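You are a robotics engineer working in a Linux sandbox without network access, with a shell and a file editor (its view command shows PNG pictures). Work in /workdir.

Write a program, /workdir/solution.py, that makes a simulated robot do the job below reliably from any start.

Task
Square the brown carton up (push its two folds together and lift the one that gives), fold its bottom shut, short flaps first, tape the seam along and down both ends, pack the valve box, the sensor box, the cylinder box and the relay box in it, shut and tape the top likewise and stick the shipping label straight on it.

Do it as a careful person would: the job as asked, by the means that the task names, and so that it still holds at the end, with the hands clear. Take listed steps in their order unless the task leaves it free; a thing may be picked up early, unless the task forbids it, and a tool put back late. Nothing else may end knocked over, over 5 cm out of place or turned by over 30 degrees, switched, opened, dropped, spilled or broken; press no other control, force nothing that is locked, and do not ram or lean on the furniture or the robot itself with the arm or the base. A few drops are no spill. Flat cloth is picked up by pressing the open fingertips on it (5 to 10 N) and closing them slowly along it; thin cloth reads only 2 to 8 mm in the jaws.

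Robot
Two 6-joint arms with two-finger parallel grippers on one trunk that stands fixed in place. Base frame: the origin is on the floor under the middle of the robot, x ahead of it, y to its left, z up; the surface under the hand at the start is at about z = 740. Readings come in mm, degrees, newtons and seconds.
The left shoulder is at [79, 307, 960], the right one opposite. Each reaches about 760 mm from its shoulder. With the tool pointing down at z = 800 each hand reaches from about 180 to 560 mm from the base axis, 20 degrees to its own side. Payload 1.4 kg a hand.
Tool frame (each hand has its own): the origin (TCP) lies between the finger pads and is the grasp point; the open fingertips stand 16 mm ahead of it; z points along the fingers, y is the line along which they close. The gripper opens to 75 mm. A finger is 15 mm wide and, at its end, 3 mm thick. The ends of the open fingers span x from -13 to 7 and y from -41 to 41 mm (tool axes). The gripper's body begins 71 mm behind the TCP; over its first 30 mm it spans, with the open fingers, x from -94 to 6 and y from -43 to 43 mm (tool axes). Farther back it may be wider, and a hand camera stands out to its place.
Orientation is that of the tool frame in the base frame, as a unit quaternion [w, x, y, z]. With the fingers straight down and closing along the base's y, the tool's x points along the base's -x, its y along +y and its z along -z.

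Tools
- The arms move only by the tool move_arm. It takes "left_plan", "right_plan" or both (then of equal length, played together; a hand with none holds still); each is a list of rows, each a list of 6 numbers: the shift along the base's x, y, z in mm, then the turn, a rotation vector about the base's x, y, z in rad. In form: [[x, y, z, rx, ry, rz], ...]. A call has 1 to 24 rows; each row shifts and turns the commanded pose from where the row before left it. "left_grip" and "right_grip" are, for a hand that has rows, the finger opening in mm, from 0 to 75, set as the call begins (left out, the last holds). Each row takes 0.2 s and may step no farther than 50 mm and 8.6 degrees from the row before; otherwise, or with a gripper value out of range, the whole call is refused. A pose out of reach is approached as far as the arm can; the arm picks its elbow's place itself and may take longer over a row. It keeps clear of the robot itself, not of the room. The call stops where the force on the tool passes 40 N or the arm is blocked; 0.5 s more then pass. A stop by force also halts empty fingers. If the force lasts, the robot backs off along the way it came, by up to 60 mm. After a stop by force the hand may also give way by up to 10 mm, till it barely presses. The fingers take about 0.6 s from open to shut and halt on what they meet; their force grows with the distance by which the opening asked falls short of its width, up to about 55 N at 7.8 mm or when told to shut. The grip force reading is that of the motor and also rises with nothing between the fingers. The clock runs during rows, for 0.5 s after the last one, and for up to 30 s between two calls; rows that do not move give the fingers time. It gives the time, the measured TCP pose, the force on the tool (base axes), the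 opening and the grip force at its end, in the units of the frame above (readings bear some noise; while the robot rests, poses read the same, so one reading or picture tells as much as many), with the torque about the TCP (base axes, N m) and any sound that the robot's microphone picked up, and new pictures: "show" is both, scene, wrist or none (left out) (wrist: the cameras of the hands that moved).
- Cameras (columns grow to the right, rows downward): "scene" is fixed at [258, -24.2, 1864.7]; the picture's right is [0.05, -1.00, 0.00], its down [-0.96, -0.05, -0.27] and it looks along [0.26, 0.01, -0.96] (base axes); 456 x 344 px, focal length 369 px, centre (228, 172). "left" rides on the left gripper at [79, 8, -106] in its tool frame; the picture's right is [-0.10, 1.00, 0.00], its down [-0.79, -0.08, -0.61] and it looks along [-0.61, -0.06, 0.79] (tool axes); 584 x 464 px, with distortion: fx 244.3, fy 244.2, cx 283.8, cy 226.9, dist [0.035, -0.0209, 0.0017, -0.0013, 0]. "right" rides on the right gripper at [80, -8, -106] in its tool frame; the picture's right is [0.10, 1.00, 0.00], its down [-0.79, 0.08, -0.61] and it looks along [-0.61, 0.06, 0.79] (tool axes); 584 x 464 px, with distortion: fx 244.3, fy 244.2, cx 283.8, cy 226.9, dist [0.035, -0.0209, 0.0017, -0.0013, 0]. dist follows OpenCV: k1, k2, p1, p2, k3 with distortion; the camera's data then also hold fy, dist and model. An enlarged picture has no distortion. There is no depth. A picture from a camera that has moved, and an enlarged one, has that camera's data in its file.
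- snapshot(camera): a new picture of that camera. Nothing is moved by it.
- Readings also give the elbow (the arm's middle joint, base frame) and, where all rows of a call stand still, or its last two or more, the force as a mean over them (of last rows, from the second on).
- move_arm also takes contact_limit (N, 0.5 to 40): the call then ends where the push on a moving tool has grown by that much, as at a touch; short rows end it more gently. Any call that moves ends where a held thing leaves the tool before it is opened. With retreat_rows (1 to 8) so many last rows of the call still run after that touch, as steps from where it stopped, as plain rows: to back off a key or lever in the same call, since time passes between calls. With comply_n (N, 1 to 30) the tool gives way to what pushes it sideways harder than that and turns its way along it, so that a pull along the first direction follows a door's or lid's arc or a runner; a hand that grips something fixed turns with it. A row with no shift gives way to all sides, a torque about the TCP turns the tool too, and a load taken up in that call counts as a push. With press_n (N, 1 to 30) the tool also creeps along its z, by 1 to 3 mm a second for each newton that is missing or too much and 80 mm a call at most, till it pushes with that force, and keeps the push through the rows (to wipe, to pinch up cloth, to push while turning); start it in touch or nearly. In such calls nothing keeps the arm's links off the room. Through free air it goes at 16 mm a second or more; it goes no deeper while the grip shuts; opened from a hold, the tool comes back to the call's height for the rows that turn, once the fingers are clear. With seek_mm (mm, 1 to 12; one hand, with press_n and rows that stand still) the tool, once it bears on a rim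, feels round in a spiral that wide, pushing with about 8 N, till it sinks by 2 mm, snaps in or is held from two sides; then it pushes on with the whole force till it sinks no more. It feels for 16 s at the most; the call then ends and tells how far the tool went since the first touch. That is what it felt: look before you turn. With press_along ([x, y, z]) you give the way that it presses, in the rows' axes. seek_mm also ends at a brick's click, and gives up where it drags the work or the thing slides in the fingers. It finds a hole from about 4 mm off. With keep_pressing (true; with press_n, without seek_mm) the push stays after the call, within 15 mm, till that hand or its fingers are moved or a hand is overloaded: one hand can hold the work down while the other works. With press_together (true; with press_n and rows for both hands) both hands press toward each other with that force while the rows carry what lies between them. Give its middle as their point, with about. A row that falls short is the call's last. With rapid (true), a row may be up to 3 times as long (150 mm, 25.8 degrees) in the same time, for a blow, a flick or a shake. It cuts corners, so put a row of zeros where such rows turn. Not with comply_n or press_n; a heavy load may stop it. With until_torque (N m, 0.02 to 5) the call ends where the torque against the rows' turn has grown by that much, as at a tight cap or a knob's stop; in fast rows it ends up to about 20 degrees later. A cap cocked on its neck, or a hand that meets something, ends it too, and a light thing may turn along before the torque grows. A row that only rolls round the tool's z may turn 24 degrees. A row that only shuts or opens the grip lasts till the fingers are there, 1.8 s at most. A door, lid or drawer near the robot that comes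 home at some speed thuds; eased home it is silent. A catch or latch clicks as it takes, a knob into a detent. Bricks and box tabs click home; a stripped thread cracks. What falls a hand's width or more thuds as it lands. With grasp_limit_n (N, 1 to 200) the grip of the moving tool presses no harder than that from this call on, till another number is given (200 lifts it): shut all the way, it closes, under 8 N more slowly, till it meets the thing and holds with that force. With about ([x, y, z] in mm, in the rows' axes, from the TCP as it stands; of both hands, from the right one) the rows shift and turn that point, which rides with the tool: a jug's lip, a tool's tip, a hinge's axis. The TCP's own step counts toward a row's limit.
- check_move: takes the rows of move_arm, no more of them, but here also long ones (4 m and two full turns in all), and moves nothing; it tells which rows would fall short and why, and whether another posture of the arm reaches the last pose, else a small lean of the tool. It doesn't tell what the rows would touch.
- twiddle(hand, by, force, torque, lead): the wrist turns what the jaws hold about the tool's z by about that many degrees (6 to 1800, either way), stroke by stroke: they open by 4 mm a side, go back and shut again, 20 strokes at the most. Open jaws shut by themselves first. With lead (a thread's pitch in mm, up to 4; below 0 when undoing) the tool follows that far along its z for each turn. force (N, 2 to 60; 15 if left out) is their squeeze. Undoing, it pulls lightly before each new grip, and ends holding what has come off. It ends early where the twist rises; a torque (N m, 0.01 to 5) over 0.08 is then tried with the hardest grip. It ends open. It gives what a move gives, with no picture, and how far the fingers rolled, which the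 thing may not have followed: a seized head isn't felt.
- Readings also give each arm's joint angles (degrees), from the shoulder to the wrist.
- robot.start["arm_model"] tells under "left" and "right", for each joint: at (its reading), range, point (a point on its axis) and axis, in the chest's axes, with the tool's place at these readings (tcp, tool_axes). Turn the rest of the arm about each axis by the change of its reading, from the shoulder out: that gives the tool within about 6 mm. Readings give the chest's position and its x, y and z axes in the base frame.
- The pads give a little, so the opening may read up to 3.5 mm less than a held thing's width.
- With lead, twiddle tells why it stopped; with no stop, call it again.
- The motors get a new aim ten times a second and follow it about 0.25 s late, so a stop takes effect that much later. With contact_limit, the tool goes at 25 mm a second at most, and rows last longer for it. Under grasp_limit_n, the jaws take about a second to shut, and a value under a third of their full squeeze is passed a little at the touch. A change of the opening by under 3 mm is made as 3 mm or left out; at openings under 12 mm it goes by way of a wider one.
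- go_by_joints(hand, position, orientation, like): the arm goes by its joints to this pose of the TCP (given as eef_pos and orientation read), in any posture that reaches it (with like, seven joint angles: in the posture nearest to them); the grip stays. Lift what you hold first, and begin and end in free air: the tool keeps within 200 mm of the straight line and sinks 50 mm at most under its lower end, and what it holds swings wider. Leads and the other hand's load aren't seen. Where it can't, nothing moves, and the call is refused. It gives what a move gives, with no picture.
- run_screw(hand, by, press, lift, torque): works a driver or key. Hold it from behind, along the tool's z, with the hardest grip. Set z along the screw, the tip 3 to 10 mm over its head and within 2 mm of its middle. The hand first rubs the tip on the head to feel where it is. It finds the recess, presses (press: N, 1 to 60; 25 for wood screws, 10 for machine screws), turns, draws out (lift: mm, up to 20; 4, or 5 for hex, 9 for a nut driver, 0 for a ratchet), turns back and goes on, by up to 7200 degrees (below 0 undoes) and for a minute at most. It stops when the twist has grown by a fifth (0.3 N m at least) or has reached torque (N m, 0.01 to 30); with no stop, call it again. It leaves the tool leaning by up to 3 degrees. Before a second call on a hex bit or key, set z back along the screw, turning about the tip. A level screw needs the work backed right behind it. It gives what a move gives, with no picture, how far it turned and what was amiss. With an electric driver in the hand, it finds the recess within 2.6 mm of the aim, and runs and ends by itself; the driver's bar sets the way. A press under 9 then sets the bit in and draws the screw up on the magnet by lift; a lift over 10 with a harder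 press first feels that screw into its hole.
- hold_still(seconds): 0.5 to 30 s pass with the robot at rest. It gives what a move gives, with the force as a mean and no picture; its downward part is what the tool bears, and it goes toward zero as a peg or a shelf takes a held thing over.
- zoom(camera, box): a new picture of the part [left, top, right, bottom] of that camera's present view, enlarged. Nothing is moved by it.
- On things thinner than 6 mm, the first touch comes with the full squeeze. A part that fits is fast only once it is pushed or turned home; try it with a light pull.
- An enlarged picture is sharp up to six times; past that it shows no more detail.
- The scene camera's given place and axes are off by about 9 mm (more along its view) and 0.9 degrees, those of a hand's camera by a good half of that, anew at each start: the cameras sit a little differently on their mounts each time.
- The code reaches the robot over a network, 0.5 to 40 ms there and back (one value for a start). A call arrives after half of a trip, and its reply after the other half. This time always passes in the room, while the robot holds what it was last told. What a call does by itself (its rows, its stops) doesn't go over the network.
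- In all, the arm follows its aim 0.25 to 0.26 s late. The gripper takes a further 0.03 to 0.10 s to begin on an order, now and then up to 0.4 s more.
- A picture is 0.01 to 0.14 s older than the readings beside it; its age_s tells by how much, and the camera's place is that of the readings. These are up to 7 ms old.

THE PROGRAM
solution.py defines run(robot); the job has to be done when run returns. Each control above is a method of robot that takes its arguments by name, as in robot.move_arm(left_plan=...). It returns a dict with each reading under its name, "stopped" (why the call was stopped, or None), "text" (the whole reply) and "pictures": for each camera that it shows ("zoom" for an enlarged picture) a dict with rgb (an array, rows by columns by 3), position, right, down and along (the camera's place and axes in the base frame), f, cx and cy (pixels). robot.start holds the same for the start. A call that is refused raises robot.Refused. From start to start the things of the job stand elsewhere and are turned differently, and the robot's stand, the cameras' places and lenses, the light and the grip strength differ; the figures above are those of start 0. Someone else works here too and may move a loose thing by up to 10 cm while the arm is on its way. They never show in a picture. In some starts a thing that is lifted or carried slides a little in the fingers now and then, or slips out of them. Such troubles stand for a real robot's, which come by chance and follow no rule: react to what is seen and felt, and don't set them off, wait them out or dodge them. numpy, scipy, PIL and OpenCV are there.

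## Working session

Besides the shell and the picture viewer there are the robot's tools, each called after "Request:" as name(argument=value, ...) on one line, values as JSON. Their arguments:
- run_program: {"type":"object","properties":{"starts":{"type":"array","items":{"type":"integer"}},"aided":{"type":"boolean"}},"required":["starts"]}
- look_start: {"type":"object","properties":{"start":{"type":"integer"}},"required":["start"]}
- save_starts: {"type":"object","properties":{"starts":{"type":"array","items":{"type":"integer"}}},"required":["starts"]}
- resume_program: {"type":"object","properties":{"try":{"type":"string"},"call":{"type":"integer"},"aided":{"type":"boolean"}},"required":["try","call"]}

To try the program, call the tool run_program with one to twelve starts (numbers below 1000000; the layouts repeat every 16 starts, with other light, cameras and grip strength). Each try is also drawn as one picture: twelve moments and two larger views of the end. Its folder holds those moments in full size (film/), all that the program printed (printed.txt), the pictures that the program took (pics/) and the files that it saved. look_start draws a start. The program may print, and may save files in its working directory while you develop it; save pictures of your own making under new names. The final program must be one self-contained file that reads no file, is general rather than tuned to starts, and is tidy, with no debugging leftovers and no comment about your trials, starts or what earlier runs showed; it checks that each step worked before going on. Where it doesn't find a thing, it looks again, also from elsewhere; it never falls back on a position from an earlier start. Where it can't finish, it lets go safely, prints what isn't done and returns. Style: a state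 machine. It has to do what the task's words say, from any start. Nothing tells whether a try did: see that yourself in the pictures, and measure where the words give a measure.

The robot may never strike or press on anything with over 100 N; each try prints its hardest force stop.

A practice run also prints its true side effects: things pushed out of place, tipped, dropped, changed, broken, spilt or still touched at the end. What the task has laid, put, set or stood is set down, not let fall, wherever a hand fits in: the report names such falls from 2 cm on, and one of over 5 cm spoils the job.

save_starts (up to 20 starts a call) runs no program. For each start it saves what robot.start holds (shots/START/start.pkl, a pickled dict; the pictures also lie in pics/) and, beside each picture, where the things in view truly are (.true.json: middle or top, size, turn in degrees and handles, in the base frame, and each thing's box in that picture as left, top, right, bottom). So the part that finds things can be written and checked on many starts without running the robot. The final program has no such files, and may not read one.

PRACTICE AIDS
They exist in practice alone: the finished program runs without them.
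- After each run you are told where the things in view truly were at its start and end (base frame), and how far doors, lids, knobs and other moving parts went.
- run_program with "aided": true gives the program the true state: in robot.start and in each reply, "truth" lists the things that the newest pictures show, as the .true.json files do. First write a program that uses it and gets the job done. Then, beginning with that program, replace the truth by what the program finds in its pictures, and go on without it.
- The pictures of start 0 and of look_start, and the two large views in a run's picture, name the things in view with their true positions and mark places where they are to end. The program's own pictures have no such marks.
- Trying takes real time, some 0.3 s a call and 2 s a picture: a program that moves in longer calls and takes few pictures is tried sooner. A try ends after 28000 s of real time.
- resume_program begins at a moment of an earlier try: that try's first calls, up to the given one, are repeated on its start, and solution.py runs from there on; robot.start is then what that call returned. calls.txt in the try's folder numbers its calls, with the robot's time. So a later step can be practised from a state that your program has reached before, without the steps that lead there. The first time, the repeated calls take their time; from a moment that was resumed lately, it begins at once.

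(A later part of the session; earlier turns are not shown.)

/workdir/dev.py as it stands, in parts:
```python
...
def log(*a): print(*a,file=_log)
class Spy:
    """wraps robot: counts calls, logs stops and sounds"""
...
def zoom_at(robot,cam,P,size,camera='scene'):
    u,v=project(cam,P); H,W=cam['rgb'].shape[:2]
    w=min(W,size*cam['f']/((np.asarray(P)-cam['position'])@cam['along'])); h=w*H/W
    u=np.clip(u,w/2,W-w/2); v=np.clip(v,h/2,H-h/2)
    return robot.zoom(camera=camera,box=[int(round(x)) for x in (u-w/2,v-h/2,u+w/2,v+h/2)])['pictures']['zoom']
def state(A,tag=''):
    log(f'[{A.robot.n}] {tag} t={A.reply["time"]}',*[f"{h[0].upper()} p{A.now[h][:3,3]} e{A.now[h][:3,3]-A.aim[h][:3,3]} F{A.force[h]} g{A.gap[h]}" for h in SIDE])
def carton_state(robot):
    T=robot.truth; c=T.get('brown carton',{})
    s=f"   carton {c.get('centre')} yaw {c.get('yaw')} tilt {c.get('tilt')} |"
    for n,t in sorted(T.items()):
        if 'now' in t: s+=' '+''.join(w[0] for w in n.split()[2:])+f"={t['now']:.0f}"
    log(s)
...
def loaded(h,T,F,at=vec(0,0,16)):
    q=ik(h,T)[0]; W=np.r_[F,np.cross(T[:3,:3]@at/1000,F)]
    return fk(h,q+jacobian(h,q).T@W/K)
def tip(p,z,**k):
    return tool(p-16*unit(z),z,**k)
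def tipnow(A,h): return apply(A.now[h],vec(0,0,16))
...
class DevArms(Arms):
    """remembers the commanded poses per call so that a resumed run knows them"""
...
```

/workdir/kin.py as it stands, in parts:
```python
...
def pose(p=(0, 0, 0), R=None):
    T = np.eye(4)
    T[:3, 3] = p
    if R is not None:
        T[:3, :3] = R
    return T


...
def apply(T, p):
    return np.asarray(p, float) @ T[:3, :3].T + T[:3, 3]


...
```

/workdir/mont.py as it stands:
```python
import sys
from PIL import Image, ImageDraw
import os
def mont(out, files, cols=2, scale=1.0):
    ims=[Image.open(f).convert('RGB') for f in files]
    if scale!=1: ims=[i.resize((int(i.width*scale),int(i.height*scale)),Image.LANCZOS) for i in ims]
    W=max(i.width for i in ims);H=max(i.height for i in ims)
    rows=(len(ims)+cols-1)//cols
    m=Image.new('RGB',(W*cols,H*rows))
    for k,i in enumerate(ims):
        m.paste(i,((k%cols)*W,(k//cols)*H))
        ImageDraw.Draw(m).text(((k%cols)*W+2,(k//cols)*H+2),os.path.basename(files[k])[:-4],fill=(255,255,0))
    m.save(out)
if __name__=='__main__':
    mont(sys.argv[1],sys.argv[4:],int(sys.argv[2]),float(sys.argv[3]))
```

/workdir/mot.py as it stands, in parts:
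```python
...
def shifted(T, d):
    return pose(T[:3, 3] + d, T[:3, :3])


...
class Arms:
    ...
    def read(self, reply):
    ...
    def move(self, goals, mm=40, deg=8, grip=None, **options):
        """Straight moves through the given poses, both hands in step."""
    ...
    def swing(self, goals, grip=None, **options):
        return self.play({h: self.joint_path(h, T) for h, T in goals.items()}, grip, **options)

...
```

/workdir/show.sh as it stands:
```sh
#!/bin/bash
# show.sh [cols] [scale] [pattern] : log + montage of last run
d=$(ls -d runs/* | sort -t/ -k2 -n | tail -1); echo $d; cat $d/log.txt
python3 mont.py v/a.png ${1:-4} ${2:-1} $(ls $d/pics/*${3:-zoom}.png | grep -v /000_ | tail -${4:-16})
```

Request:
resume_program(try="runs/010_start5", call=18, aided=true)

```text
start 5: the program crashed; ended at 23 s after 0 calls; force stops 0; side effects: pk carton right is still touched; pk carton left is still touched; pk carton left top is still touched; picture: runs/011_start5/film.png
truly, at the start (base frame, mm): brown carton middle [420.0, -105.0, 742.0], turned -90.0 degrees; valve box middle [462.0, 112.0, 758.0], turned 30.0 degrees; brown carton inside top [375.0, -105.0, 818.0], turned -90.0 degrees; sensor box middle [295.0, 196.0, 754.0], turned 174.0 degrees; cylinder box middle [303.0, 260.0, 756.0], turned 0.0 degrees; relay box middle [389.0, 335.0, 757.0], turned -121.0 degrees; shipping label middle [565.0, 110.0, 815.0], turned -90.0 degrees; brown carton left bottom flap middle [335.0, -70.0, 748.0], turned to 0.0 degrees (shut 90.0, open 0.0); brown carton front bottom flap middle [331.0, -105.0, 742.0], turned to 0.0 degrees (shut 90.0, open 0.0); brown carton left wall middle [420.0, -70.0, 748.0], turned to 2.0 degrees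 (shut 90.0, open 0.0); brown carton back bottom flap middle [331.0, -255.0, 751.0], turned to 0.0 degrees (shut 90.0, open 0.0); brown carton left top flap middle [505.0, -70.0, 748.0], turned to 0.0 degrees (shut 90.0, open 0.0); brown carton front top flap middle [509.0, -105.0, 742.0], turned to 0.0 degrees (shut 90.0, open 0.0); brown carton back wall middle [420.0, -255.0, 751.0], turned to 178.0 degrees (shut 90.0, open 0.0); label feeder middle [596.0, 110.0, 777.0], turned -90.0 degrees; brown carton back top flap middle [509.0, -255.0, 751.0], turned to 0.0 degrees (shut 90.0, open 0.0)
truly, at the end (base frame, mm): brown carton middle [422.0, -90.0, 743.0], turned -89.0 degrees; valve box middle [462.0, 112.0, 758.0], turned 30.0 degrees; brown carton inside top [377.0, -92.0, 820.0], turned -89.0 degrees; sensor box middle [295.0, 196.0, 754.0], turned 174.0 degrees; cylinder box middle [303.0, 260.0, 756.0], turned 0.0 degrees; relay box middle [389.0, 335.0, 757.0], turned -121.0 degrees; shipping label middle [565.0, 110.0, 815.0], turned -90.0 degrees; brown carton left wall middle [419.0, 20.0, 821.0], turned to 89.6 degrees (shut 90.0, open 0.0); brown carton right wall middle [425.0, -203.0, 819.0], turned to 89.6 degrees (shut 90.0, open 0.0); brown carton left top flap middle [504.0, 21.0, 821.0], turned to 1.8 degrees (shut 90.0, open 0.0); brown carton left bottom flap middle [334.0, 18.0, 821.0], turned to 0.0 degrees (shut 90.0, open 0.0); brown carton right bottom flap middle [340.0, -206.0, 818.0], turned to -0.0 degrees (shut 90.0, open 0.0); brown carton right top flap middle [510.0, -201.0, 818.0], turned to -0.0 degrees (shut 90.0, open 0.0); brown carton back wall middle [422.0, -93.0, 897.0], turned to 90.4 degrees (shut 90.0, open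 0.0); brown carton front top flap middle [511.0, -88.0, 743.0], turned to 0.1 degrees (shut 90.0, open 0.0); brown carton front bottom flap middle [333.0, -93.0, 743.0], turned to 0.0 degrees (shut 90.0, open 0.0)
truly, parts that move: brown carton left bottom flap turns from 90 (shut) to 0 (open) degrees: 0 at the start, 0 to 0 on the way, 0 at the end; brown carton front bottom flap turns from 90 (shut) to 0 (open) degrees: 0 at the start, 0 to 0 on the way, 0 at the end; brown carton left wall turns from 90 (shut) to 0 (open) degrees: 2 at the start, 2 to 89.6 on the way, 89.6 at the end; brown carton back bottom flap turns from 90 (shut) to 0 (open) degrees: 0 at the start, 0 to 0 on the way, 0 at the end; brown carton left top flap turns from 90 (shut) to 0 (open) degrees: 0 at the start, 0 to 1.8 on the way, 1.8 at the end; brown carton front top flap turns from 90 (shut) to 0 (open) degrees: 0 at the start, 0 to 0.1 on the way, 0.1 at the end; brown carton back wall turns from 90 (shut) to 0 (open) degrees: 178 at the start, 90.4 to 178 on the way, 90.4 at the end; brown carton back top flap turns from 90 (shut) to 0 (open) degrees: 0 at the start, 0 to 0 on the way, 0 at the end
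Traceback (most recent call last):
  File "solution.py", line 4, in run
    robot=Spy(robot); A=DevArms(robot); cam=robot.snapshot(camera='scene')['pictures']['scene']
                        ~~~~~~~^^^^^^^
  File "/workdir/dev.py", line 64, in __init__
    log('resumed',best[0],best[2]); s.aim=best[1]
                  ~~~~^^^
TypeError: 'NoneType' object is not subscriptable
```

```bash
cd /workdir; ./show.sh 3 1 zoom 6
```

```text
runs/011_start5
ls: cannot access 'runs/011_start5/pics/*zoom.png': No such file or directory
Traceback (most recent call last):
  File "/workdir/mont.py", line 15, in <module>
    mont(sys.argv[1],sys.argv[4:],int(sys.argv[2]),float(sys.argv[3]))
    ~~~~^^^^^^^^^^^^^^^^^^^^^^^^^^^^^^^^^^^^^^^^^^^^^^^^^^^^^^^^^^^^^^
  File "/workdir/mont.py", line 7, in mont
    W=max(i.width for i in ims);H=max(i.height for i in ims)
ValueError: max() iterable argument is empty
```

View /workdir/v/a.png

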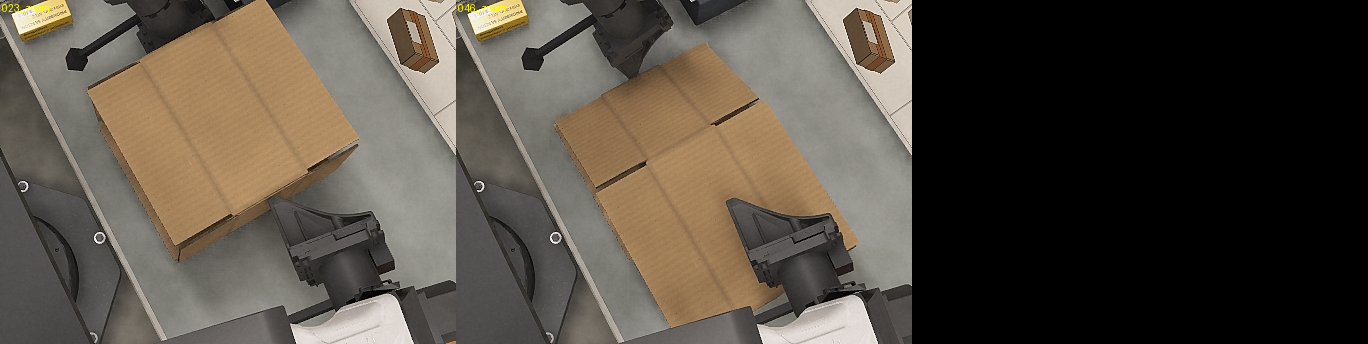

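```bash
cd /workdir; sed -i "s/            log('resumed',best\[0\],best\[2\]); s.aim=best\[1\]/            if best and best[0]<8: log('resumed',best[0],best[2]); s.aim=best[1]/" dev.py
```

```text
(no output)
```

Request:
resume_program(try="runs/010_start5", call=18, aided=true)

```text
start 5: the program ran to its end; ended at 76 s after 25 calls; force stops 0; side effects: none; picture: runs/012_start5/film.png
truly, at the start (base frame, mm): brown carton middle [420.0, -105.0, 742.0], turned -90.0 degrees; valve box middle [462.0, 112.0, 758.0], turned 30.0 degrees; brown carton inside top [375.0, -105.0, 818.0], turned -90.0 degrees; sensor box middle [295.0, 196.0, 754.0], turned 174.0 degrees; cylinder box middle [303.0, 260.0, 756.0], turned 0.0 degrees; relay box middle [389.0, 335.0, 757.0], turned -121.0 degrees; shipping label middle [565.0, 110.0, 815.0], turned -90.0 degrees; brown carton left bottom flap middle [335.0, -70.0, 748.0], turned to 0.0 degrees (shut 90.0, open 0.0); brown carton front bottom flap middle [331.0, -105.0, 742.0], turned to 0.0 degrees (shut 90.0, open 0.0); brown carton left wall middle [420.0, -70.0, 748.0], turned to 2.0 degrees (shut 90.0, open 0.0); brown carton back bottom flap middle [331.0, -255.0, 751.0], turned to 0.0 degrees (shut 90.0, open 0.0); brown carton left top flap middle [505.0, -70.0, 748.0], turned to 0.0 degrees (shut 90.0, open 0.0); brown carton front top flap middle [509.0, -105.0, 742.0], turned to 0.0 degrees (shut 90.0, open 0.0); brown carton back wall middle [420.0, -255.0, 751.0], turned to 178.0 degrees (shut 90.0, open 0.0); label feeder middle [596.0, 110.0, 777.0], turned -90.0 degrees; brown carton back top flap middle [509.0, -255.0, 751.0], turned to 0.0 degrees (shut 90.0, open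 0.0)
truly, at the end (base frame, mm): brown carton middle [424.0, -31.0, 742.0], turned -81.0 degrees; valve box middle [462.0, 121.0, 758.0], turned 22.0 degrees; brown carton inside top [380.0, -38.0, 819.0], turned -81.0 degrees; sensor box middle [295.0, 196.0, 754.0], turned 174.0 degrees; cylinder box middle [303.0, 260.0, 756.0], turned 0.0 degrees; relay box middle [389.0, 335.0, 757.0], turned -121.0 degrees; shipping label middle [565.0, 110.0, 815.0], turned -90.0 degrees; brown carton left bottom flap middle [333.0, 5.0, 788.0], turned to 0.0 degrees (shut 90.0, open 0.0); brown carton left wall middle [417.0, 18.0, 788.0], turned to 34.9 degrees (shut 90.0, open 0.0); brown carton right wall middle [450.0, -202.0, 785.0], turned to 34.9 degrees (shut 90.0, open 0.0); brown carton right bottom flap middle [366.0, -215.0, 785.0], turned to -0.0 degrees (shut 90.0, open 0.0); brown carton front bottom flap middle [336.0, -45.0, 742.0], turned to -0.1 degrees (shut 90.0, open 0.0); brown carton back wall middle [442.0, -153.0, 832.0], turned to 145.1 degrees (shut 90.0, open 0.0); brown carton back bottom flap middle [354.0, -166.0, 832.0], turned to 0.0 degrees (shut 90.0, open 0.0); brown carton right top flap middle [534.0, -189.0, 785.0], turned to -0.0 degrees (shut 90.0, open 0.0); brown carton back top flap middle [530.0, -140.0, 831.0], turned to 0.0 degrees (shut 90.0, open 0.0)
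truly, parts that move: brown carton left bottom flap turns from 90 (shut) to 0 (open) degrees: 0 at the start, 0 to 14 on the way, 0 at the end; brown carton front bottom flap turns from 90 (shut) to 0 (open) degrees: 0 at the start, -5.2 to 0.1 on the way, -0.1 at the end; brown carton left wall turns from 90 (shut) to 0 (open) degrees: 2 at the start, 2 to 89.6 on the way, 34.9 at the end; brown carton back bottom flap turns from 90 (shut) to 0 (open) degrees: 0 at the start, 0 to 0 on the way, 0 at the end; brown carton left top flap turns from 90 (shut) to 0 (open) degrees: 0 at the start, 0 to 1.8 on the way, 0.8 at the end; brown carton front top flap turns from 90 (shut) to 0 (open) degrees: 0 at the start, 0 to 0.1 on the way, 0.1 at the end; brown carton back wall turns from 90 (shut) to 0 (open) degrees: 178 at the start, 90.4 to 178 on the way, 145.1 at the end; brown carton back top flap turns from 90 (shut) to 0 (open) degrees: 0 at the start, 0 to 0 on the way, 0 at the end
```

```bash
cd /workdir; ./show.sh 3 1 zoom 6
```

```text
runs/012_start5
   [1] snapshot: taken
[3]  t=24.9 L p[410.5  45.6 758.7] e[-10.1   1.7 -18.2] F[ 5.8 -3.2 -3.7] g0.0 R p[ 417.1 -215.8  897.1] e[0.  3.2 0.1] F[ 2.6 -3.7  1.3] g0.0
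   carton [417.0, -76.0, 742.0] yaw -87.0 tilt 0 | bbf=0 btf=0 bw=95 fbf=0 ftf=0 lbf=0 ltf=2 lw=85 rbf=-0 rtf=-0 rw=85
   carton [417.0, -75.0, 742.0] yaw -87.0 tilt 0 | bbf=0 btf=0 bw=95 fbf=0 ftf=0 lbf=0 ltf=1 lw=85 rbf=-0 rtf=-0 rw=85
[7]  t=41.9 L p[307.1  64.5 845.9] e[ -8.9   1.2 -12.1] F[2.1 0.3 0. ] g0.0 R p[ 416.8 -214.5  896.4] e[-0.3  4.5 -0.6] F[ 2.4 -3.2  0.8] g0.0
   carton [414.0, -43.0, 745.0] yaw -86.0 tilt 2 | bbf=0 btf=0 bw=109 fbf=0 ftf=0 lbf=0 ltf=1 lw=71 rbf=-0 rtf=-0 rw=71
[9] 20 t=44.3 L p[307.6  25.6 842.1] e[-11.7  11.1 -15.9] F[-5.1 10.3  3.4] g0.0 R p[ 423.9 -221.5  891. ] e[ 6.8 -2.5 -6. ] F[ 3.3 -3.5 -1.4] g0.0
   carton [417.0, -42.0, 744.0] yaw -85.0 tilt 1 | bbf=0 btf=0 bw=112 fbf=-1 ftf=0 lbf=10 ltf=1 lw=68 rbf=-0 rtf=-0 rw=68
   carton [416.0, -39.0, 743.0] yaw -85.0 tilt 1 | bbf=0 btf=0 bw=111 fbf=0 ftf=0 lbf=2 ltf=1 lw=69 rbf=-0 rtf=-0 rw=69
[11] 40 t=47.8 L p[313.3  12.2 840.8] e[-15.6  14.3 -17.2] F[-8.7 12.9  7.7] g0.0 R p[ 430.8 -231.5  886.6] e[ 13.7 -12.5 -10.4] F[ 2.3 -5.5 -2.2] g0.0
   carton [421.0, -45.0, 743.0] yaw -85.0 tilt 2 | bbf=0 btf=0 bw=115 fbf=-4 ftf=0 lbf=14 ltf=1 lw=65 rbf=-0 rtf=-0 rw=65
   carton [415.0, -36.0, 742.0] yaw -85.0 tilt 0 | bbf=0 btf=0 bw=113 fbf=0 ftf=0 lbf=1 ltf=1 lw=67 rbf=-0 rtf=-0 rw=67
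[13] 60 t=51.2 L p[321.8   1.1 837.3] e[-21.7  15.4 -20.7] F[-13.1  14.5   9.1] g0.0 R p[ 443.1 -243.4  880.3] e[ 26.  -24.4 -16.7] F[ 4.7 -8.  -2.3] g0.0
   carton [427.0, -40.0, 744.0] yaw -83.0 tilt 2 | bbf=0 btf=0 bw=125 fbf=-5 ftf=0 lbf=12 ltf=1 lw=55 rbf=-0 rtf=-0 rw=55
   carton [416.0, -33.0, 743.0] yaw -85.0 tilt 1 | bbf=0 btf=0 bw=116 fbf=0 ftf=0 lbf=1 ltf=1 lw=64 rbf=-0 rtf=-0 rw=64
[15] 90 t=55.7 L p[362.1 -21.4 852.3] e[-8.9  0.3 -5.7] F[-3.5  2.2  1.6] g0.0 R p[ 421.4 -213.8  892.4] e[ 4.3  5.2 -4.6] F[ 3.6 -3.   0.1] g0.0
   carton [424.0, -31.0, 742.0] yaw -81.0 tilt 0 | bbf=0 btf=0 bw=145 fbf=-0 ftf=0 lbf=0 ltf=1 lw=35 rbf=-0 rtf=-0 rw=35
[16]  t=55.7 L p[362.1 -21.4 852.3] e[-8.9  0.3 -5.7] F[-3.5  2.2  1.6] g0.0 R p[ 421.4 -213.8  892.4] e[ 4.3  5.2 -4.6] F[ 3.6 -3.   0.1] g0.0
   carton [424.0, -31.0, 742.0] yaw -81.0 tilt 0 | bbf=0 btf=0 bw=145 fbf=-0 ftf=0 lbf=0 ltf=1 lw=35 rbf=-0 rtf=-0 rw=35
   carton [424.0, -31.0, 742.0] yaw -81.0 tilt 0 | bbf=0 btf=0 bw=145 fbf=-0 ftf=0 lbf=0 ltf=1 lw=35 rbf=-0 rtf=-0 rw=35
[18]  t=58.4 L p[308.8  45.7 845.2] e[ -9.1  -1.8 -12.8] F[ 1.8 -3.2 -3.4] g0.0 R p[ 421.  -213.7  892.4] e[ 3.9  5.3 -4.6] F[ 2.7 -2.7 -0.3] g0.0
   carton [424.0, -31.0, 742.0] yaw -81.0 tilt 0 | bbf=0 btf=0 bw=145 fbf=-0 ftf=0 lbf=0 ltf=1 lw=35 rbf=-0 rtf=-0 rw=35
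   carton [424.0, -31.0, 742.0] yaw -81.0 tilt 0 | bbf=0 btf=0 bw=145 fbf=-0 ftf=0 lbf=0 ltf=1 lw=35 rbf=-0 rtf=-0 rw=35
   carton [424.0, -31.0, 742.0] yaw -81.0 tilt 0 | bbf=0 btf=0 bw=145 fbf=-0 ftf=0 lbf=0 ltf=1 lw=35 rbf=-0 rtf=-0 rw=35
   carton [424.0, -31.0, 742.0] yaw -81.0 tilt 0 | bbf=0 btf=0 bw=145 fbf=-0 ftf=0 lbf=0 ltf=1 lw=35 rbf=-0 rtf=-0 rw=35
   carton [424.0, -31.0, 742.0] yaw -81.0 tilt 0 | bbf=0 btf=0 bw=145 fbf=-0 ftf=0 lbf=0 ltf=1 lw=35 rbf=-0 rtf=-0 rw=35
   carton [424.0, -31.0, 742.0] yaw -81.0 tilt 0 | bbf=0 btf=0 bw=145 fbf=-0 ftf=0 lbf=0 ltf=1 lw=35 rbf=-0 rtf=-0 rw=35
   carton [424.0, -31.0, 742.0] yaw -81.0 tilt 0 | bbf=0 btf=0 bw=145 fbf=-0 ftf=0 lbf=0 ltf=1 lw=35 rbf=-0 rtf=-0 rw=35
[25]  t=75.5 L p[309.   46.  845.1] e[ -8.9  -1.5 -12.9] F[ 0.2 -1.8 -2.2] g0.0 R p[ 415.7 -285.7  879.6] e[-1.4  8.3  2.6] F[-3.9  3.9  1.1] g0.0
   carton [424.0, -31.0, 742.0] yaw -81.0 tilt 0 | bbf=0 btf=0 bw=145 fbf=-0 ftf=0 lbf=0 ltf=1 lw=35 rbf=-0 rtf=-0 rw=35
```

View /workdir/v/a.png

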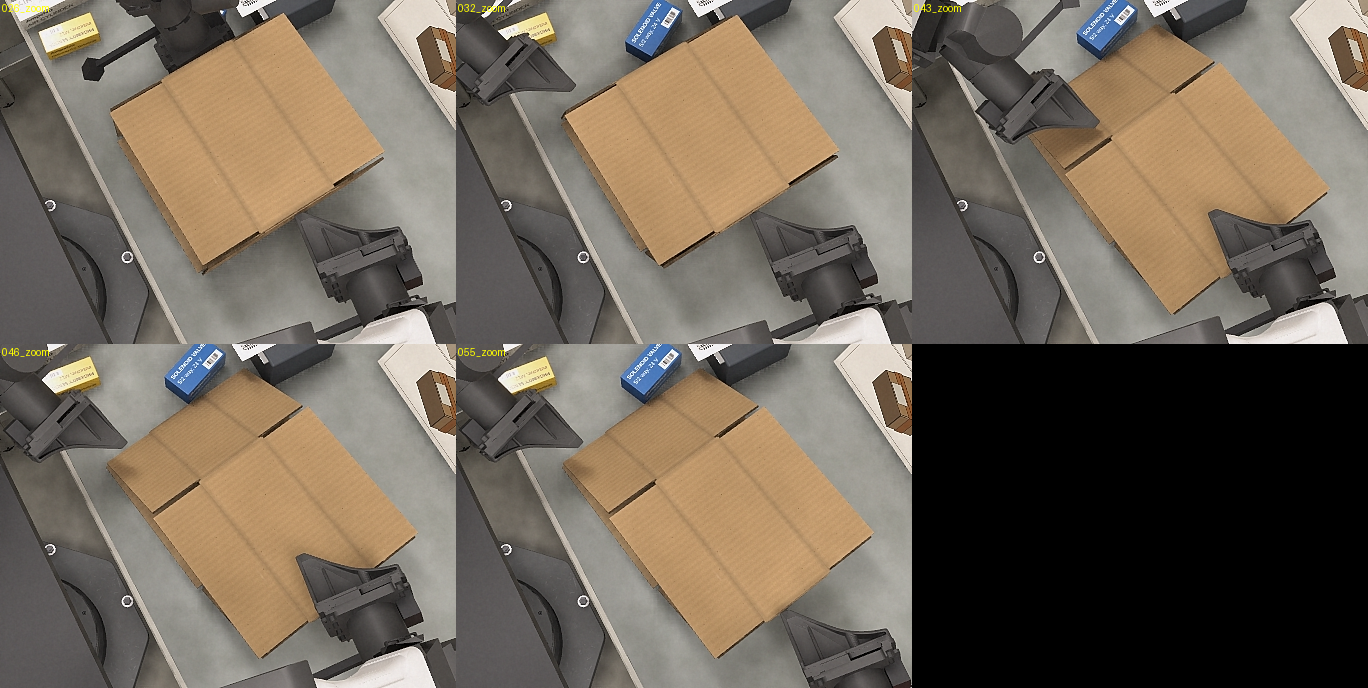

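```bash
cd /workdir; cat > exp1.py <<'E'
from dev import *
def square(robot,A,see,upto=90):
    c=robot.truth['brown carton']; C=pose(vec(*c['centre'][:2],0),rz(np.radians(c['yaw']+90)))
    W=lambda *p: apply(C,p); D=lambda *d: C[:3,:3]@vec(*d)
    L=lambda p: tip(p,D(0.3,-1.3,-1),y=D(0,1,0))
    R=lambda p: tip(p,D(0.2,.3,-1),y=D(0,1,0))
    A.swing({'left':L(W(0,128,850)),'right':R(W(0,-280,850))},grip={'left':0,'right':0})
    A.move({'left':L(W(0,128,760)),'right':R(W(0,-280,760))})
    A.move({'left':L(W(0,128,730)),'right':R(W(0,-280,730))},mm=5); state(A)
    zl=tipnow(A,'left')[2]; zr=tipnow(A,'right')[2]; log(zl,zr)
    pl=W(0,128,zl-5); pr=W(0,-280,zr+4)
    A.move({'left':L(pl),'right':R(pr)},mm=5)
    for k in range(12):
        p0=tipnow(A,'right')
        A.move({'right':shifted(A.aim['right'],D(0,8,pr[2]-p0[2]))},mm=5)
        if k>2 and (tipnow(A,'right')-p0)@D(0,1,0)<3: break
    pl=tipnow(A,'left'); pr=tipnow(A,'right'); log(pl,pr)
    for f,dz in ((10,0),(20,18),(25,25)):
        A.move({'left':loaded('left',L(pl),D(0,-f,-5)),'right':loaded('right',R(pr+vec(0,0,dz)),D(0,f,0))},mm=12,deg=4); state(A); carton_state(robot)
    H=pr+D(0,153,0)
    def RR(a,r=152):
        a=np.radians(a); return tip(H+r*D(0,-np.cos(a),np.sin(a)),C[:3,:3]@rx(min(a,1.3)*.6)@vec(0.2,.3,-1),y=D(0,1,1))
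    for a,f in ((15,15),(25,10),(40,6),(60,4),(80,3),(90,3),(100,3),(110,3),(120,3),(130,3)):
        if a>upto: break
        d=D(0,np.cos(np.radians(a*.5)),-np.sin(np.radians(a*.5)))
        A.move({'left':loaded('left',L(pl),D(0,-f,-4)),'right':loaded('right',RR(a),f*d)},mm=10,deg=3)
        state(A,a); carton_state(robot)
    return RR
E
cat > solution.py <<'E'
import sys; sys.path.insert(0,'/workdir')
from exp1 import *
def run(robot):
    robot=Spy(robot); A=DevArms(robot); cam=robot.snapshot(camera='scene')['pictures']['scene']
    def see(tag=''):
        zoom_at(robot,cam,vec(*robot.truth['brown carton']['centre'])+vec(0,0,50),600); state(A,tag); carton_state(robot)
    RR=square(robot,A,see,130); see()
    for a in (120,110,100,90,80,70,60):
        A.move({'right':RR(a,147)},mm=8); carton_state(robot)
    see()
E
sed -i 's/^d=\(.*\)$/d=\1; rm -f v\/a.png/' show.sh; python3 - <<'E'
s=open('/workdir/dev.py').read()
s=s.replace('''        if 'now' in t: s+=''','''        if 'now' in t and abs(t['now'])>1.5 and 'back wall' not in n: s+=''')
open('/workdir/dev.py','w').write(s)
E
```

```text
(no output)
```

Request:
run_program(starts=[15], aided=true)

```text
start 15: the program ran to its end; ended at 41 s after 32 calls; force stops 0; side effects: pk carton is still touched; picture: runs/013_start15/film.png
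truly, at the start (base frame, mm): brown carton middle [446.0, -217.0, 742.0], turned -82.0 degrees; valve box middle [375.0, 65.0, 758.0], turned 145.0 degrees; brown carton inside top [402.0, -224.0, 818.0], turned -82.0 degrees; sensor box middle [361.0, 217.0, 754.0], turned 71.0 degrees; cylinder box middle [480.0, 123.0, 756.0], turned -97.0 degrees; relay box middle [654.0, 272.0, 757.0], turned -132.0 degrees; shipping label middle [605.0, 66.0, 815.0], turned -87.0 degrees; brown carton left bottom flap middle [357.0, -195.0, 748.0], turned to 0.0 degrees (shut 90.0, open 0.0); brown carton front bottom flap middle [359.0, -230.0, 742.0], turned to 0.0 degrees (shut 90.0, open 0.0); brown carton left wall middle [441.0, -182.0, 748.0], turned to 2.0 degrees (shut 90.0, open 0.0); brown carton left top flap middle [525.0, -170.0, 748.0], turned to 0.0 degrees (shut 90.0, open 0.0); brown carton front top flap middle [534.0, -204.0, 742.0], turned to 0.0 degrees (shut 90.0, open 0.0); brown carton back bottom flap middle [381.0, -378.0, 751.0], turned to 0.0 degrees (shut 90.0, open 0.0); brown carton back wall middle [468.0, -365.0, 751.0], turned to 178.0 degrees (shut 90.0, open 0.0); brown carton back top flap middle [556.0, -352.0, 751.0], turned to 0.0 degrees (shut 90.0, open 0.0); label feeder middle [636.0, 68.0, 777.0], turned -87.0 degrees
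truly, at the end (base frame, mm): brown carton middle [456.0, -190.0, 746.0], turned -80.0 degrees; valve box middle [375.0, 65.0, 758.0], turned 145.0 degrees; brown carton inside top [413.0, -200.0, 822.0], turned -80.0 degrees; sensor box middle [361.0, 217.0, 754.0], turned 71.0 degrees; cylinder box middle [480.0, 123.0, 756.0], turned -97.0 degrees; relay box middle [654.0, 272.0, 757.0], turned -132.0 degrees; shipping label middle [605.0, 66.0, 815.0], turned -87.0 degrees; brown carton left wall middle [450.0, -155.0, 753.0], turned to 2.0 degrees (shut 90.0, open 0.0); brown carton left bottom flap middle [366.0, -170.0, 753.0], turned to 0.1 degrees (shut 90.0, open 0.0); brown carton left top flap middle [533.0, -140.0, 753.0], turned to 0.1 degrees (shut 90.0, open 0.0); brown carton front bottom flap middle [368.0, -205.0, 746.0], turned to -0.1 degrees (shut 90.0, open 0.0); brown carton back wall middle [482.0, -337.0, 749.0], turned to 178.0 degrees (shut 90.0, open 0.0); brown carton front top flap middle [543.0, -174.0, 746.0], turned to -0.1 degrees (shut 90.0, open 0.0); brown carton back bottom flap middle [395.0, -353.0, 749.0], turned to 0.3 degrees (shut 90.0, open 0.0); brown carton back top flap middle [570.0, -322.0, 749.0], turned to 0.3 degrees (shut 90.0, open 0.0); label feeder middle [636.0, 68.0, 777.0], turned -87.0 degrees
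truly, parts that move: brown carton left bottom flap turns from 90 (shut) to 0 (open) degrees: 0 at the start, 0 to 0.1 on the way, 0.1 at the end; brown carton front bottom flap turns from 90 (shut) to 0 (open) degrees: 0 at the start, -0.1 to 0 on the way, -0.1 at the end; brown carton left wall turns from 90 (shut) to 0 (open) degrees: 2 at the start, 2 to 2.1 on the way, 2 at the end; brown carton left top flap turns from 90 (shut) to 0 (open) degrees: 0 at the start, 0 to 0.1 on the way, 0.1 at the end; brown carton front top flap turns from 90 (shut) to 0 (open) degrees: 0 at the start, -0.1 to 0 on the way, -0.1 at the end; brown carton back bottom flap turns from 90 (shut) to 0 (open) degrees: 0 at the start, 0 to 0.3 on the way, 0.3 at the end; brown carton back wall turns from 90 (shut) to 0 (open) degrees: 178 at the start, 177.9 to 178 on the way, 178 at the end; brown carton back top flap turns from 90 (shut) to 0 (open) degrees: 0 at the start, 0 to 0.3 on the way, 0.3 at the end
```

```bash
cd /workdir; ./show.sh 3 1 zoom 6
```

```text
runs/013_start15
   [1] snapshot: taken
[4]  t=6.2 L p[428.  -79.2 758.4] e[ 4.4 -0.9 18.8] F[-4.5  5.2  7.1] g0.0 R p[ 484.5 -502.3  757.9] e[ 1.9 -3.1 12.8] F[ 0.  -0.4  4.6] g0.0
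749.2676163092001 742.7856224235121
[433.  -91.6 750.2] [ 475.9 -464.1  747.5]
[11]  t=13.9 L p[427.5 -81.2 760. ] e[ 9.8 19.1 -3.9] F[-0.7  8.8  3.1] g0.0 R p[ 471.9 -465.7  761.3] e[ 21.1 -58.1  -6.6] F[ 2.7 -8.7  0.8] g0.0
   carton [446.0, -196.0, 742.0] yaw -82.0 tilt 0 | lw=2
[12]  t=15.6 L p[427.3 -83.2 761.7] e[ 10.7  52.7 -42.7] F[-3.8 19.3  4. ] g0.0 R p[ 467.5 -461.1  771.3] e[  37.1 -107.8  -31.8] F[  5.9 -20.9  -2.4] g0.0
   carton [445.0, -195.0, 745.0] yaw -83.0 tilt 2 | lw=2
[13]  t=16.8 L p[427.4 -84.2 762.6] e[ 14.   68.1 -63. ] F[-2.9 23.3  3.6] g0.0 R p[ 465.  -458.8  781.7] e[  43.2 -129.9  -40.5] F[  6.3 -25.9  -2.7] g0.0
   carton [444.0, -195.0, 748.0] yaw -83.0 tilt 3 | lw=2
[14] 15 t=18.7 L p[427.9 -81.9 761.1] e[  7.6  39.7 -29.9] F[-3.3 15.   3.4] g0.0 R p[ 462.8 -464.7  798.9] e[ 15.3 -79.8 -17.5] F[ -0.3 -13.3   0.6] g0.0
   carton [443.0, -195.0, 754.0] yaw -84.0 tilt 6 | lw=2
[15] 25 t=20.0 L p[427.9 -80.9 760.6] e[  7.5  22.7 -10.2] F[1.1 9.2 1.8] g0.0 R p[ 464.5 -464.5  819.3] e[  5.7 -55.8 -13.2] F[-8.5 -3.6  0.4] g0.0
   carton [444.0, -194.0, 760.0] yaw -84.0 tilt 10 | lw=2
   [16] move_arm: right hand out of reach, approached as far as the arm can: row 1 (row 1: joint 4 at its end (1 is at the shoulder); short by 11.0 mm and 2.0 degrees)
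[16] 40 t=20.7 L p[427.8 -80.6 760.3] e[8.5 8.  4.9] F[0.8 7.5 2.6] g0.0 R p[ 464.6 -464.5  819.4] e[0. 0. 0.] F[-7.2 -4.4  1. ] g0.0
   carton [444.0, -194.0, 760.0] yaw -84.0 tilt 10 | lw=2
   [17] move_arm: right hand out of reach, approached as far as the arm can: row 1 (row 1: joint 4 at its end (1 is at the shoulder); short by 5.0 mm and 1.0 degrees)
[17] 60 t=21.5 L p[428.2 -80.1 760.3] e[ 9.9  0.9 12.5] F[0.  7.2 1.8] g0.0 R p[ 463.7 -464.5  816.3] e[0. 0. 0.] F[  6.8 -14.9   0.6] g0.0
   carton [443.0, -194.0, 759.0] yaw -84.0 tilt 9 | lw=2
   [18] move_arm: right hand out of reach, approached as far as the arm can: row 2 (row 2: joint 4 at its end (1 is at the shoulder); short by 9.0 mm and 2.0 degrees)
[18] 80 t=22.4 L p[428.2 -79.9 760.1] e[10.5 -2.8 16. ] F[0.5 7.5 2.6] g0.0 R p[ 462.6 -463.1  817.8] e[0. 0. 0.] F[  6.1 -16.7   0.9] g0.0
   carton [443.0, -194.0, 759.0] yaw -84.0 tilt 9 | lw=2
   [19] move_arm: right hand out of reach, approached as far as the arm can: row 3 (row 3: joint 4 at its end (1 is at the shoulder); short by 9.0 mm and 2.0 degrees)
[19] 90 t=23.6 L p[428.5 -79.6 760.2] e[10.8 -2.5 16.1] F[-0.9  9.3  5. ] g0.0 R p[ 460.4 -460.6  821.9] e[0. 0. 0.] F[  9.  -22.5   1.5] g0.0
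   carton [443.0, -193.0, 760.0] yaw -84.0 tilt 10 | lw=2
   [20] move_arm: right hand out of reach, approached as far as the arm can: row 5 (row 5: joint 4 at its end (1 is at the shoulder); short by 9.0 mm and 2.0 degrees)
[20] 100 t=25.2 L p[429.9 -75.  759.8] e[12.2  2.1 15.7] F[0.8 9.9 5.4] g0.0 R p[ 459.3 -450.8  830.5] e[0. 0. 0.] F[  3.1 -25.3   3.4] g0.0
   carton [444.0, -188.0, 763.0] yaw -85.0 tilt 11 | lw=2
   [21] move_arm: stopped in row 9 (right hand): the arm was blocked; the commanded pose is now the measured one
[21] 110 t=27.4 L p[431.8 -60.3 759.6] e[0. 0. 0.] F[ 0.1  1.2 -0.7] g0.0 R p[ 492.4 -441.5  838.6] e[0. 0. 0.] F[ 1.  -1.3  0.7] g0.0
   carton [456.0, -174.0, 745.0] yaw -81.0 tilt 2 | lw=2
[22] 120 t=32.1 L p[429.7 -74.7 759.2] e[12.   2.4 15.1] F[-1.9  4.7  5. ] g0.0 R p[ 427.6 -238.9  873.4] e[-13.3  12.   -3.7] F[ 7.1 -4.  -1.3] g0.0
   carton [457.0, -187.0, 746.0] yaw -80.0 tilt 2 | lw=2
[23] 130 t=33.3 L p[429.  -75.4 758.9] e[11.3  1.7 14.8] F[-2.   5.2  5.7] g0.0 R p[ 424.4 -217.2  856.9] e[-13.1  13.1  -4.2] F[ 5.2 -4.3 -1.6] g0.0
   carton [456.0, -188.0, 746.0] yaw -80.0 tilt 2 | lw=2
[24]  t=33.3 L p[429.  -75.4 758.9] e[11.3  1.7 14.8] F[-2.   5.2  5.7] g0.0 R p[ 424.4 -217.2  856.9] e[-13.1  13.1  -4.2] F[ 5.2 -4.3 -1.6] g0.0
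   carton [456.0, -188.0, 746.0] yaw -80.0 tilt 2 | lw=2
   carton [456.0, -189.0, 746.0] yaw -80.0 tilt 2 | lw=2
   carton [456.0, -189.0, 746.0] yaw -80.0 tilt 2 | lw=2
   carton [456.0, -189.0, 746.0] yaw -80.0 tilt 2 | lw=2
   [28] move_arm: right hand out of reach, approached as far as the arm can: row 1 (row 1: joint 4 at its end (1 is at the shoulder); short by 7.0 mm and 0.0 degrees)
   carton [456.0, -189.0, 746.0] yaw -80.0 tilt 2 | lw=2
   [29] move_arm: right hand out of reach, approached as far as the arm can: row 2 (row 2: joint 4 at its end (1 is at the shoulder); short by 10.0 mm and 1.0 degrees)
   carton [456.0, -189.0, 746.0] yaw -80.0 tilt 2 | lw=2
   [30] move_arm: right hand out of reach, approached as far as the arm can: row 2 (row 2: joint 4 at its end (1 is at the shoulder); short by 10.0 mm and 1.0 degrees)
   carton [456.0, -189.0, 746.0] yaw -80.0 tilt 2 | lw=2
   [31] move_arm: right hand out of reach, approached as far as the arm can: row 2 (row 2: joint 4 at its end (1 is at the shoulder); short by 9.0 mm and 1.0 degrees)
   carton [456.0, -190.0, 746.0] yaw -80.0 tilt 2 | lw=2
[32]  t=41.0 L p[428.7 -76.9 759.1] e[11.   0.2 15. ] F[-1.7  5.   5.3] g0.0 R p[ 448.4 -303.5  892.8] e[0. 0. 0.] F[-5.6  4.6 -1.5] g0.0
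   carton [456.0, -190.0, 746.0] yaw -80.0 tilt 2 | lw=2
```

View /workdir/v/a.png

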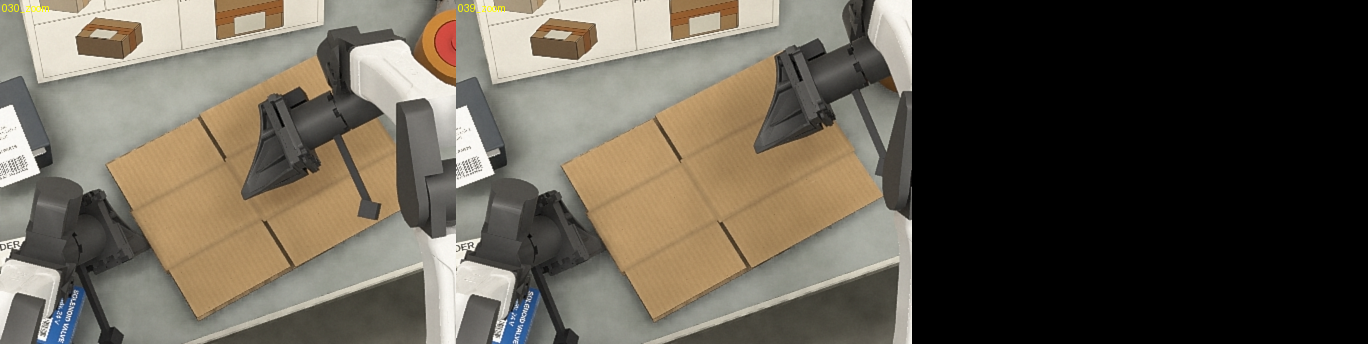

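```bash
cd /workdir; python3 - <<'E'
s=open('exp1.py').read()
s=s.replace("L=lambda p: tip(p,D(0.3,-1.3,-1),y=D(0,1,0))","L=lambda p,t=.5: tip(p,D(0.3,-t,-1),y=D(0,1,0))")
s=s.replace("rx(min(a,1.3)*.6)@vec(0.2,.3,-1)","rx(min(a,1.3)*.5)@vec(0.35+.3*min(a,1),.3,-1)").replace("D(0.2,.3,-1)","D(0.35,.3,-1)")
s=s.replace("loaded('left',L(pl),D(0,-f,-4))","loaded('left',L(pl,np.interp(a,[40,90],[.5,1.3])),D(0,-f,-4))")
s=s.replace("        state(A,a); carton_state(robot)","        if a>70: state(A,a)\n        carton_state(robot)")
open('exp1.py','w').write(s)
E
```

```text
(no output)
```

Request:
run_program(starts=[15], aided=true)

```text
start 15: the program ran to its end; ended at 42 s after 32 calls; force stops 0; side effects: pk carton left is still touched; picture: runs/014_start15/film.png
truly, at the start (base frame, mm): brown carton middle [446.0, -217.0, 742.0], turned -82.0 degrees; valve box middle [375.0, 65.0, 758.0], turned 145.0 degrees; brown carton inside top [402.0, -224.0, 818.0], turned -82.0 degrees; sensor box middle [361.0, 217.0, 754.0], turned 71.0 degrees; cylinder box middle [480.0, 123.0, 756.0], turned -97.0 degrees; relay box middle [654.0, 272.0, 757.0], turned -132.0 degrees; shipping label middle [605.0, 66.0, 815.0], turned -87.0 degrees; brown carton left bottom flap middle [357.0, -195.0, 748.0], turned to 0.0 degrees (shut 90.0, open 0.0); brown carton front bottom flap middle [359.0, -230.0, 742.0], turned to 0.0 degrees (shut 90.0, open 0.0); brown carton left wall middle [441.0, -182.0, 748.0], turned to 2.0 degrees (shut 90.0, open 0.0); brown carton left top flap middle [525.0, -170.0, 748.0], turned to 0.0 degrees (shut 90.0, open 0.0); brown carton front top flap middle [534.0, -204.0, 742.0], turned to 0.0 degrees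 (shut 90.0, open 0.0); brown carton back bottom flap middle [381.0, -378.0, 751.0], turned to 0.0 degrees (shut 90.0, open 0.0); brown carton back wall middle [468.0, -365.0, 751.0], turned to 178.0 degrees (shut 90.0, open 0.0); brown carton back top flap middle [556.0, -352.0, 751.0], turned to 0.0 degrees (shut 90.0, open 0.0); label feeder middle [636.0, 68.0, 777.0], turned -87.0 degrees
truly, at the end (base frame, mm): brown carton middle [446.0, -201.0, 742.0], turned -84.0 degrees; valve box middle [375.0, 65.0, 758.0], turned 145.0 degrees; brown carton inside top [402.0, -205.0, 818.0], turned -84.0 degrees; sensor box middle [361.0, 217.0, 754.0], turned 71.0 degrees; cylinder box middle [480.0, 123.0, 756.0], turned -97.0 degrees; relay box middle [654.0, 272.0, 757.0], turned -132.0 degrees; shipping label middle [605.0, 66.0, 815.0], turned -87.0 degrees; brown carton left wall middle [443.0, -166.0, 748.0], turned to 2.0 degrees (shut 90.0, open 0.0); brown carton left bottom flap middle [358.0, -175.0, 748.0], turned to 0.0 degrees (shut 90.0, open 0.0); brown carton left top flap middle [527.0, -156.0, 748.0], turned to 0.0 degrees (shut 90.0, open 0.0); brown carton back wall middle [463.0, -350.0, 751.0], turned to 178.0 degrees (shut 90.0, open 0.0); brown carton front bottom flap middle [358.0, -210.0, 742.0], turned to 0.1 degrees (shut 90.0, open 0.0); brown carton front top flap middle [535.0, -191.0, 742.0], turned to 0.2 degrees (shut 90.0, open 0.0); brown carton back bottom flap middle [374.0, -359.0, 751.0], turned to 0.1 degrees (shut 90.0, open 0.0); brown carton back top flap middle [551.0, -340.0, 751.0], turned to 0.1 degrees (shut 90.0, open 0.0); label feeder middle [636.0, 68.0, 777.0], turned -87.0 degrees
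truly, parts that move: brown carton left bottom flap turns from 90 (shut) to 0 (open) degrees: 0 at the start, 0 to 0 on the way, 0 at the end; brown carton front bottom flap turns from 90 (shut) to 0 (open) degrees: 0 at the start, 0 to 0.1 on the way, 0.1 at the end; brown carton left wall turns from 90 (shut) to 0 (open) degrees: 2 at the start, 2 to 2 on the way, 2 at the end; brown carton left top flap turns from 90 (shut) to 0 (open) degrees: 0 at the start, 0 to 0 on the way, 0 at the end; brown carton front top flap turns from 90 (shut) to 0 (open) degrees: 0 at the start, 0 to 0.2 on the way, 0.2 at the end; brown carton back bottom flap turns from 90 (shut) to 0 (open) degrees: 0 at the start, 0 to 0.1 on the way, 0.1 at the end; brown carton back wall turns from 90 (shut) to 0 (open) degrees: 178 at the start, 178 to 178 on the way, 178 at the end; brown carton back top flap turns from 90 (shut) to 0 (open) degrees: 0 at the start, 0 to 0.1 on the way, 0.1 at the end
```

```bash
cd /workdir; ./show.sh 3 1 zoom 6
```

```text
runs/014_start15
   [1] snapshot: taken
[4]  t=6.4 L p[427.1 -84.7 761.4] e[ 4.  -0.7 17.6] F[-1.   1.6  5.7] g0.0 R p[ 482.2 -501.8  760.7] e[ 1.7 -2.5 16.2] F[-1.  -0.4  5.4] g0.0
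747.6464230110462 746.1642071139217
[432.4 -91.  748.3] [ 477.7 -463.3  750.8]
[11]  t=14.4 L p[426.  -87.5 762.9] e[  2.4  41.  -15.4] F[-8.3 15.4  5. ] g0.0 R p[ 468.4 -464.1  764.6] e[ 20.6 -58.8  -3.2] F[ 0.5 -8.7 -0.6] g0.0
   carton [447.0, -194.0, 742.0] yaw -83.0 tilt 0 | lw=2
[12]  t=16.4 L p[426.5 -90.7 764.8] e[  1.7  94.2 -67.9] F[-3.5 18.1  4.1] g0.0 R p[ 465.6 -460.   773.6] e[  41.6 -110.2  -27.4] F[  3.2 -20.   -2.1] g0.0
   carton [446.0, -194.0, 745.0] yaw -83.0 tilt 1 | lw=2
   [13] move_arm: stopped in row 4 (left hand): the arm was blocked (hand on something outside); the commanded pose is now the measured one
[13]  t=18.2 L p[426.2 -85.2 764.1] e[0. 0. 0.] F[-0.8  0.8  0.2] g0.0 R p[ 470.8 -471.4  781.2] e[0. 0. 0.] F[ 0.6 -0.8  0.3] g0.0
   carton [446.0, -194.0, 742.0] yaw -84.0 tilt 0 | lw=2
   carton [446.0, -201.0, 742.0] yaw -84.0 tilt 0 | lw=2
   carton [446.0, -201.0, 742.0] yaw -84.0 tilt 0 | lw=2
   carton [446.0, -201.0, 742.0] yaw -84.0 tilt 0 | lw=2
   carton [446.0, -201.0, 742.0] yaw -84.0 tilt 0 | lw=2
[18] 80 t=26.9 L p[425.4 -95.2 766.8] e[  8.4 -17.6  22.7] F[-0.1 -0.3  4.3] g0.0 R p[ 439.6 -332.2  898.5] e[-8.2 11.2 -4.3] F[ 4.1 -5.1 -1.2] g0.0
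   carton [446.0, -201.0, 742.0] yaw -84.0 tilt 0 | lw=2
[19] 90 t=28.1 L p[425.4 -94.3 766. ] e[  8.3 -17.8  23.6] F[ 0.4 -0.5  4.8] g0.0 R p[ 435.8 -306.   900.7] e[-8.  12.3 -3.4] F[ 4.9 -5.5 -0.9] g0.0
   carton [446.0, -201.0, 742.0] yaw -84.0 tilt 0 | lw=2
[20] 100 t=29.2 L p[425.4 -94.3 766. ] e[  8.3 -17.8  23.6] F[-0.3 -0.3  5. ] g0.0 R p[ 432.5 -280.   899.5] e[-7.3 13.2 -1.4] F[ 4.  -4.7 -1.3] g0.0
   carton [446.0, -201.0, 742.0] yaw -84.0 tilt 0 | lw=2
[21] 110 t=30.3 L p[425.5 -94.2 766. ] e[  8.4 -17.7  23.6] F[-0.5 -1.   4.2] g0.0 R p[ 429.1 -256.3  891. ] e[-6.9 12.6 -2.2] F[ 4.9 -3.4 -1.3] g0.0
   carton [446.0, -201.0, 742.0] yaw -84.0 tilt 0 | lw=2
[22] 120 t=31.4 L p[425.5 -94.2 766. ] e[  8.4 -17.7  23.6] F[ 0.  -0.2  4.6] g0.0 R p[ 425.  -233.2  879.4] e[-7.3 13.  -1.8] F[ 6.5 -5.  -2.1] g0.0
   carton [446.0, -201.0, 742.0] yaw -84.0 tilt 0 | lw=2
[23] 130 t=32.6 L p[425.5 -94.2 766. ] e[  8.4 -17.7  23.6] F[0.3 0.2 5.1] g0.0 R p[ 422.4 -212.6  866.1] e[-6.7 13.1  0.8] F[ 5.2 -4.6 -0.9] g0.0
   carton [446.0, -201.0, 742.0] yaw -84.0 tilt 0 | lw=2
[24]  t=32.6 L p[425.5 -94.2 766. ] e[  8.4 -17.7  23.6] F[0.3 0.2 5.1] g0.0 R p[ 422.4 -212.6  866.1] e[-6.7 13.1  0.8] F[ 5.2 -4.6 -0.9] g0.0
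   carton [446.0, -201.0, 742.0] yaw -84.0 tilt 0 | lw=2
   carton [446.0, -201.0, 742.0] yaw -84.0 tilt 0 | lw=2
   carton [446.0, -201.0, 742.0] yaw -84.0 tilt 0 | lw=2
   carton [446.0, -201.0, 742.0] yaw -84.0 tilt 0 | lw=2
   carton [446.0, -201.0, 742.0] yaw -84.0 tilt 0 | lw=2
   carton [446.0, -201.0, 742.0] yaw -84.0 tilt 0 | lw=2
   carton [446.0, -201.0, 742.0] yaw -84.0 tilt 0 | lw=2
   carton [446.0, -201.0, 742.0] yaw -84.0 tilt 0 | lw=2
[32]  t=42.1 L p[425.5 -93.8 766. ] e[  8.4 -17.3  23.6] F[-1.1  0.6  4.4] g0.0 R p[ 452.6 -377.6  891.8] e[-7.1 17.9  4.4] F[-3.7  3.1 -0.4] g0.0
   carton [446.0, -201.0, 742.0] yaw -84.0 tilt 0 | lw=2
```

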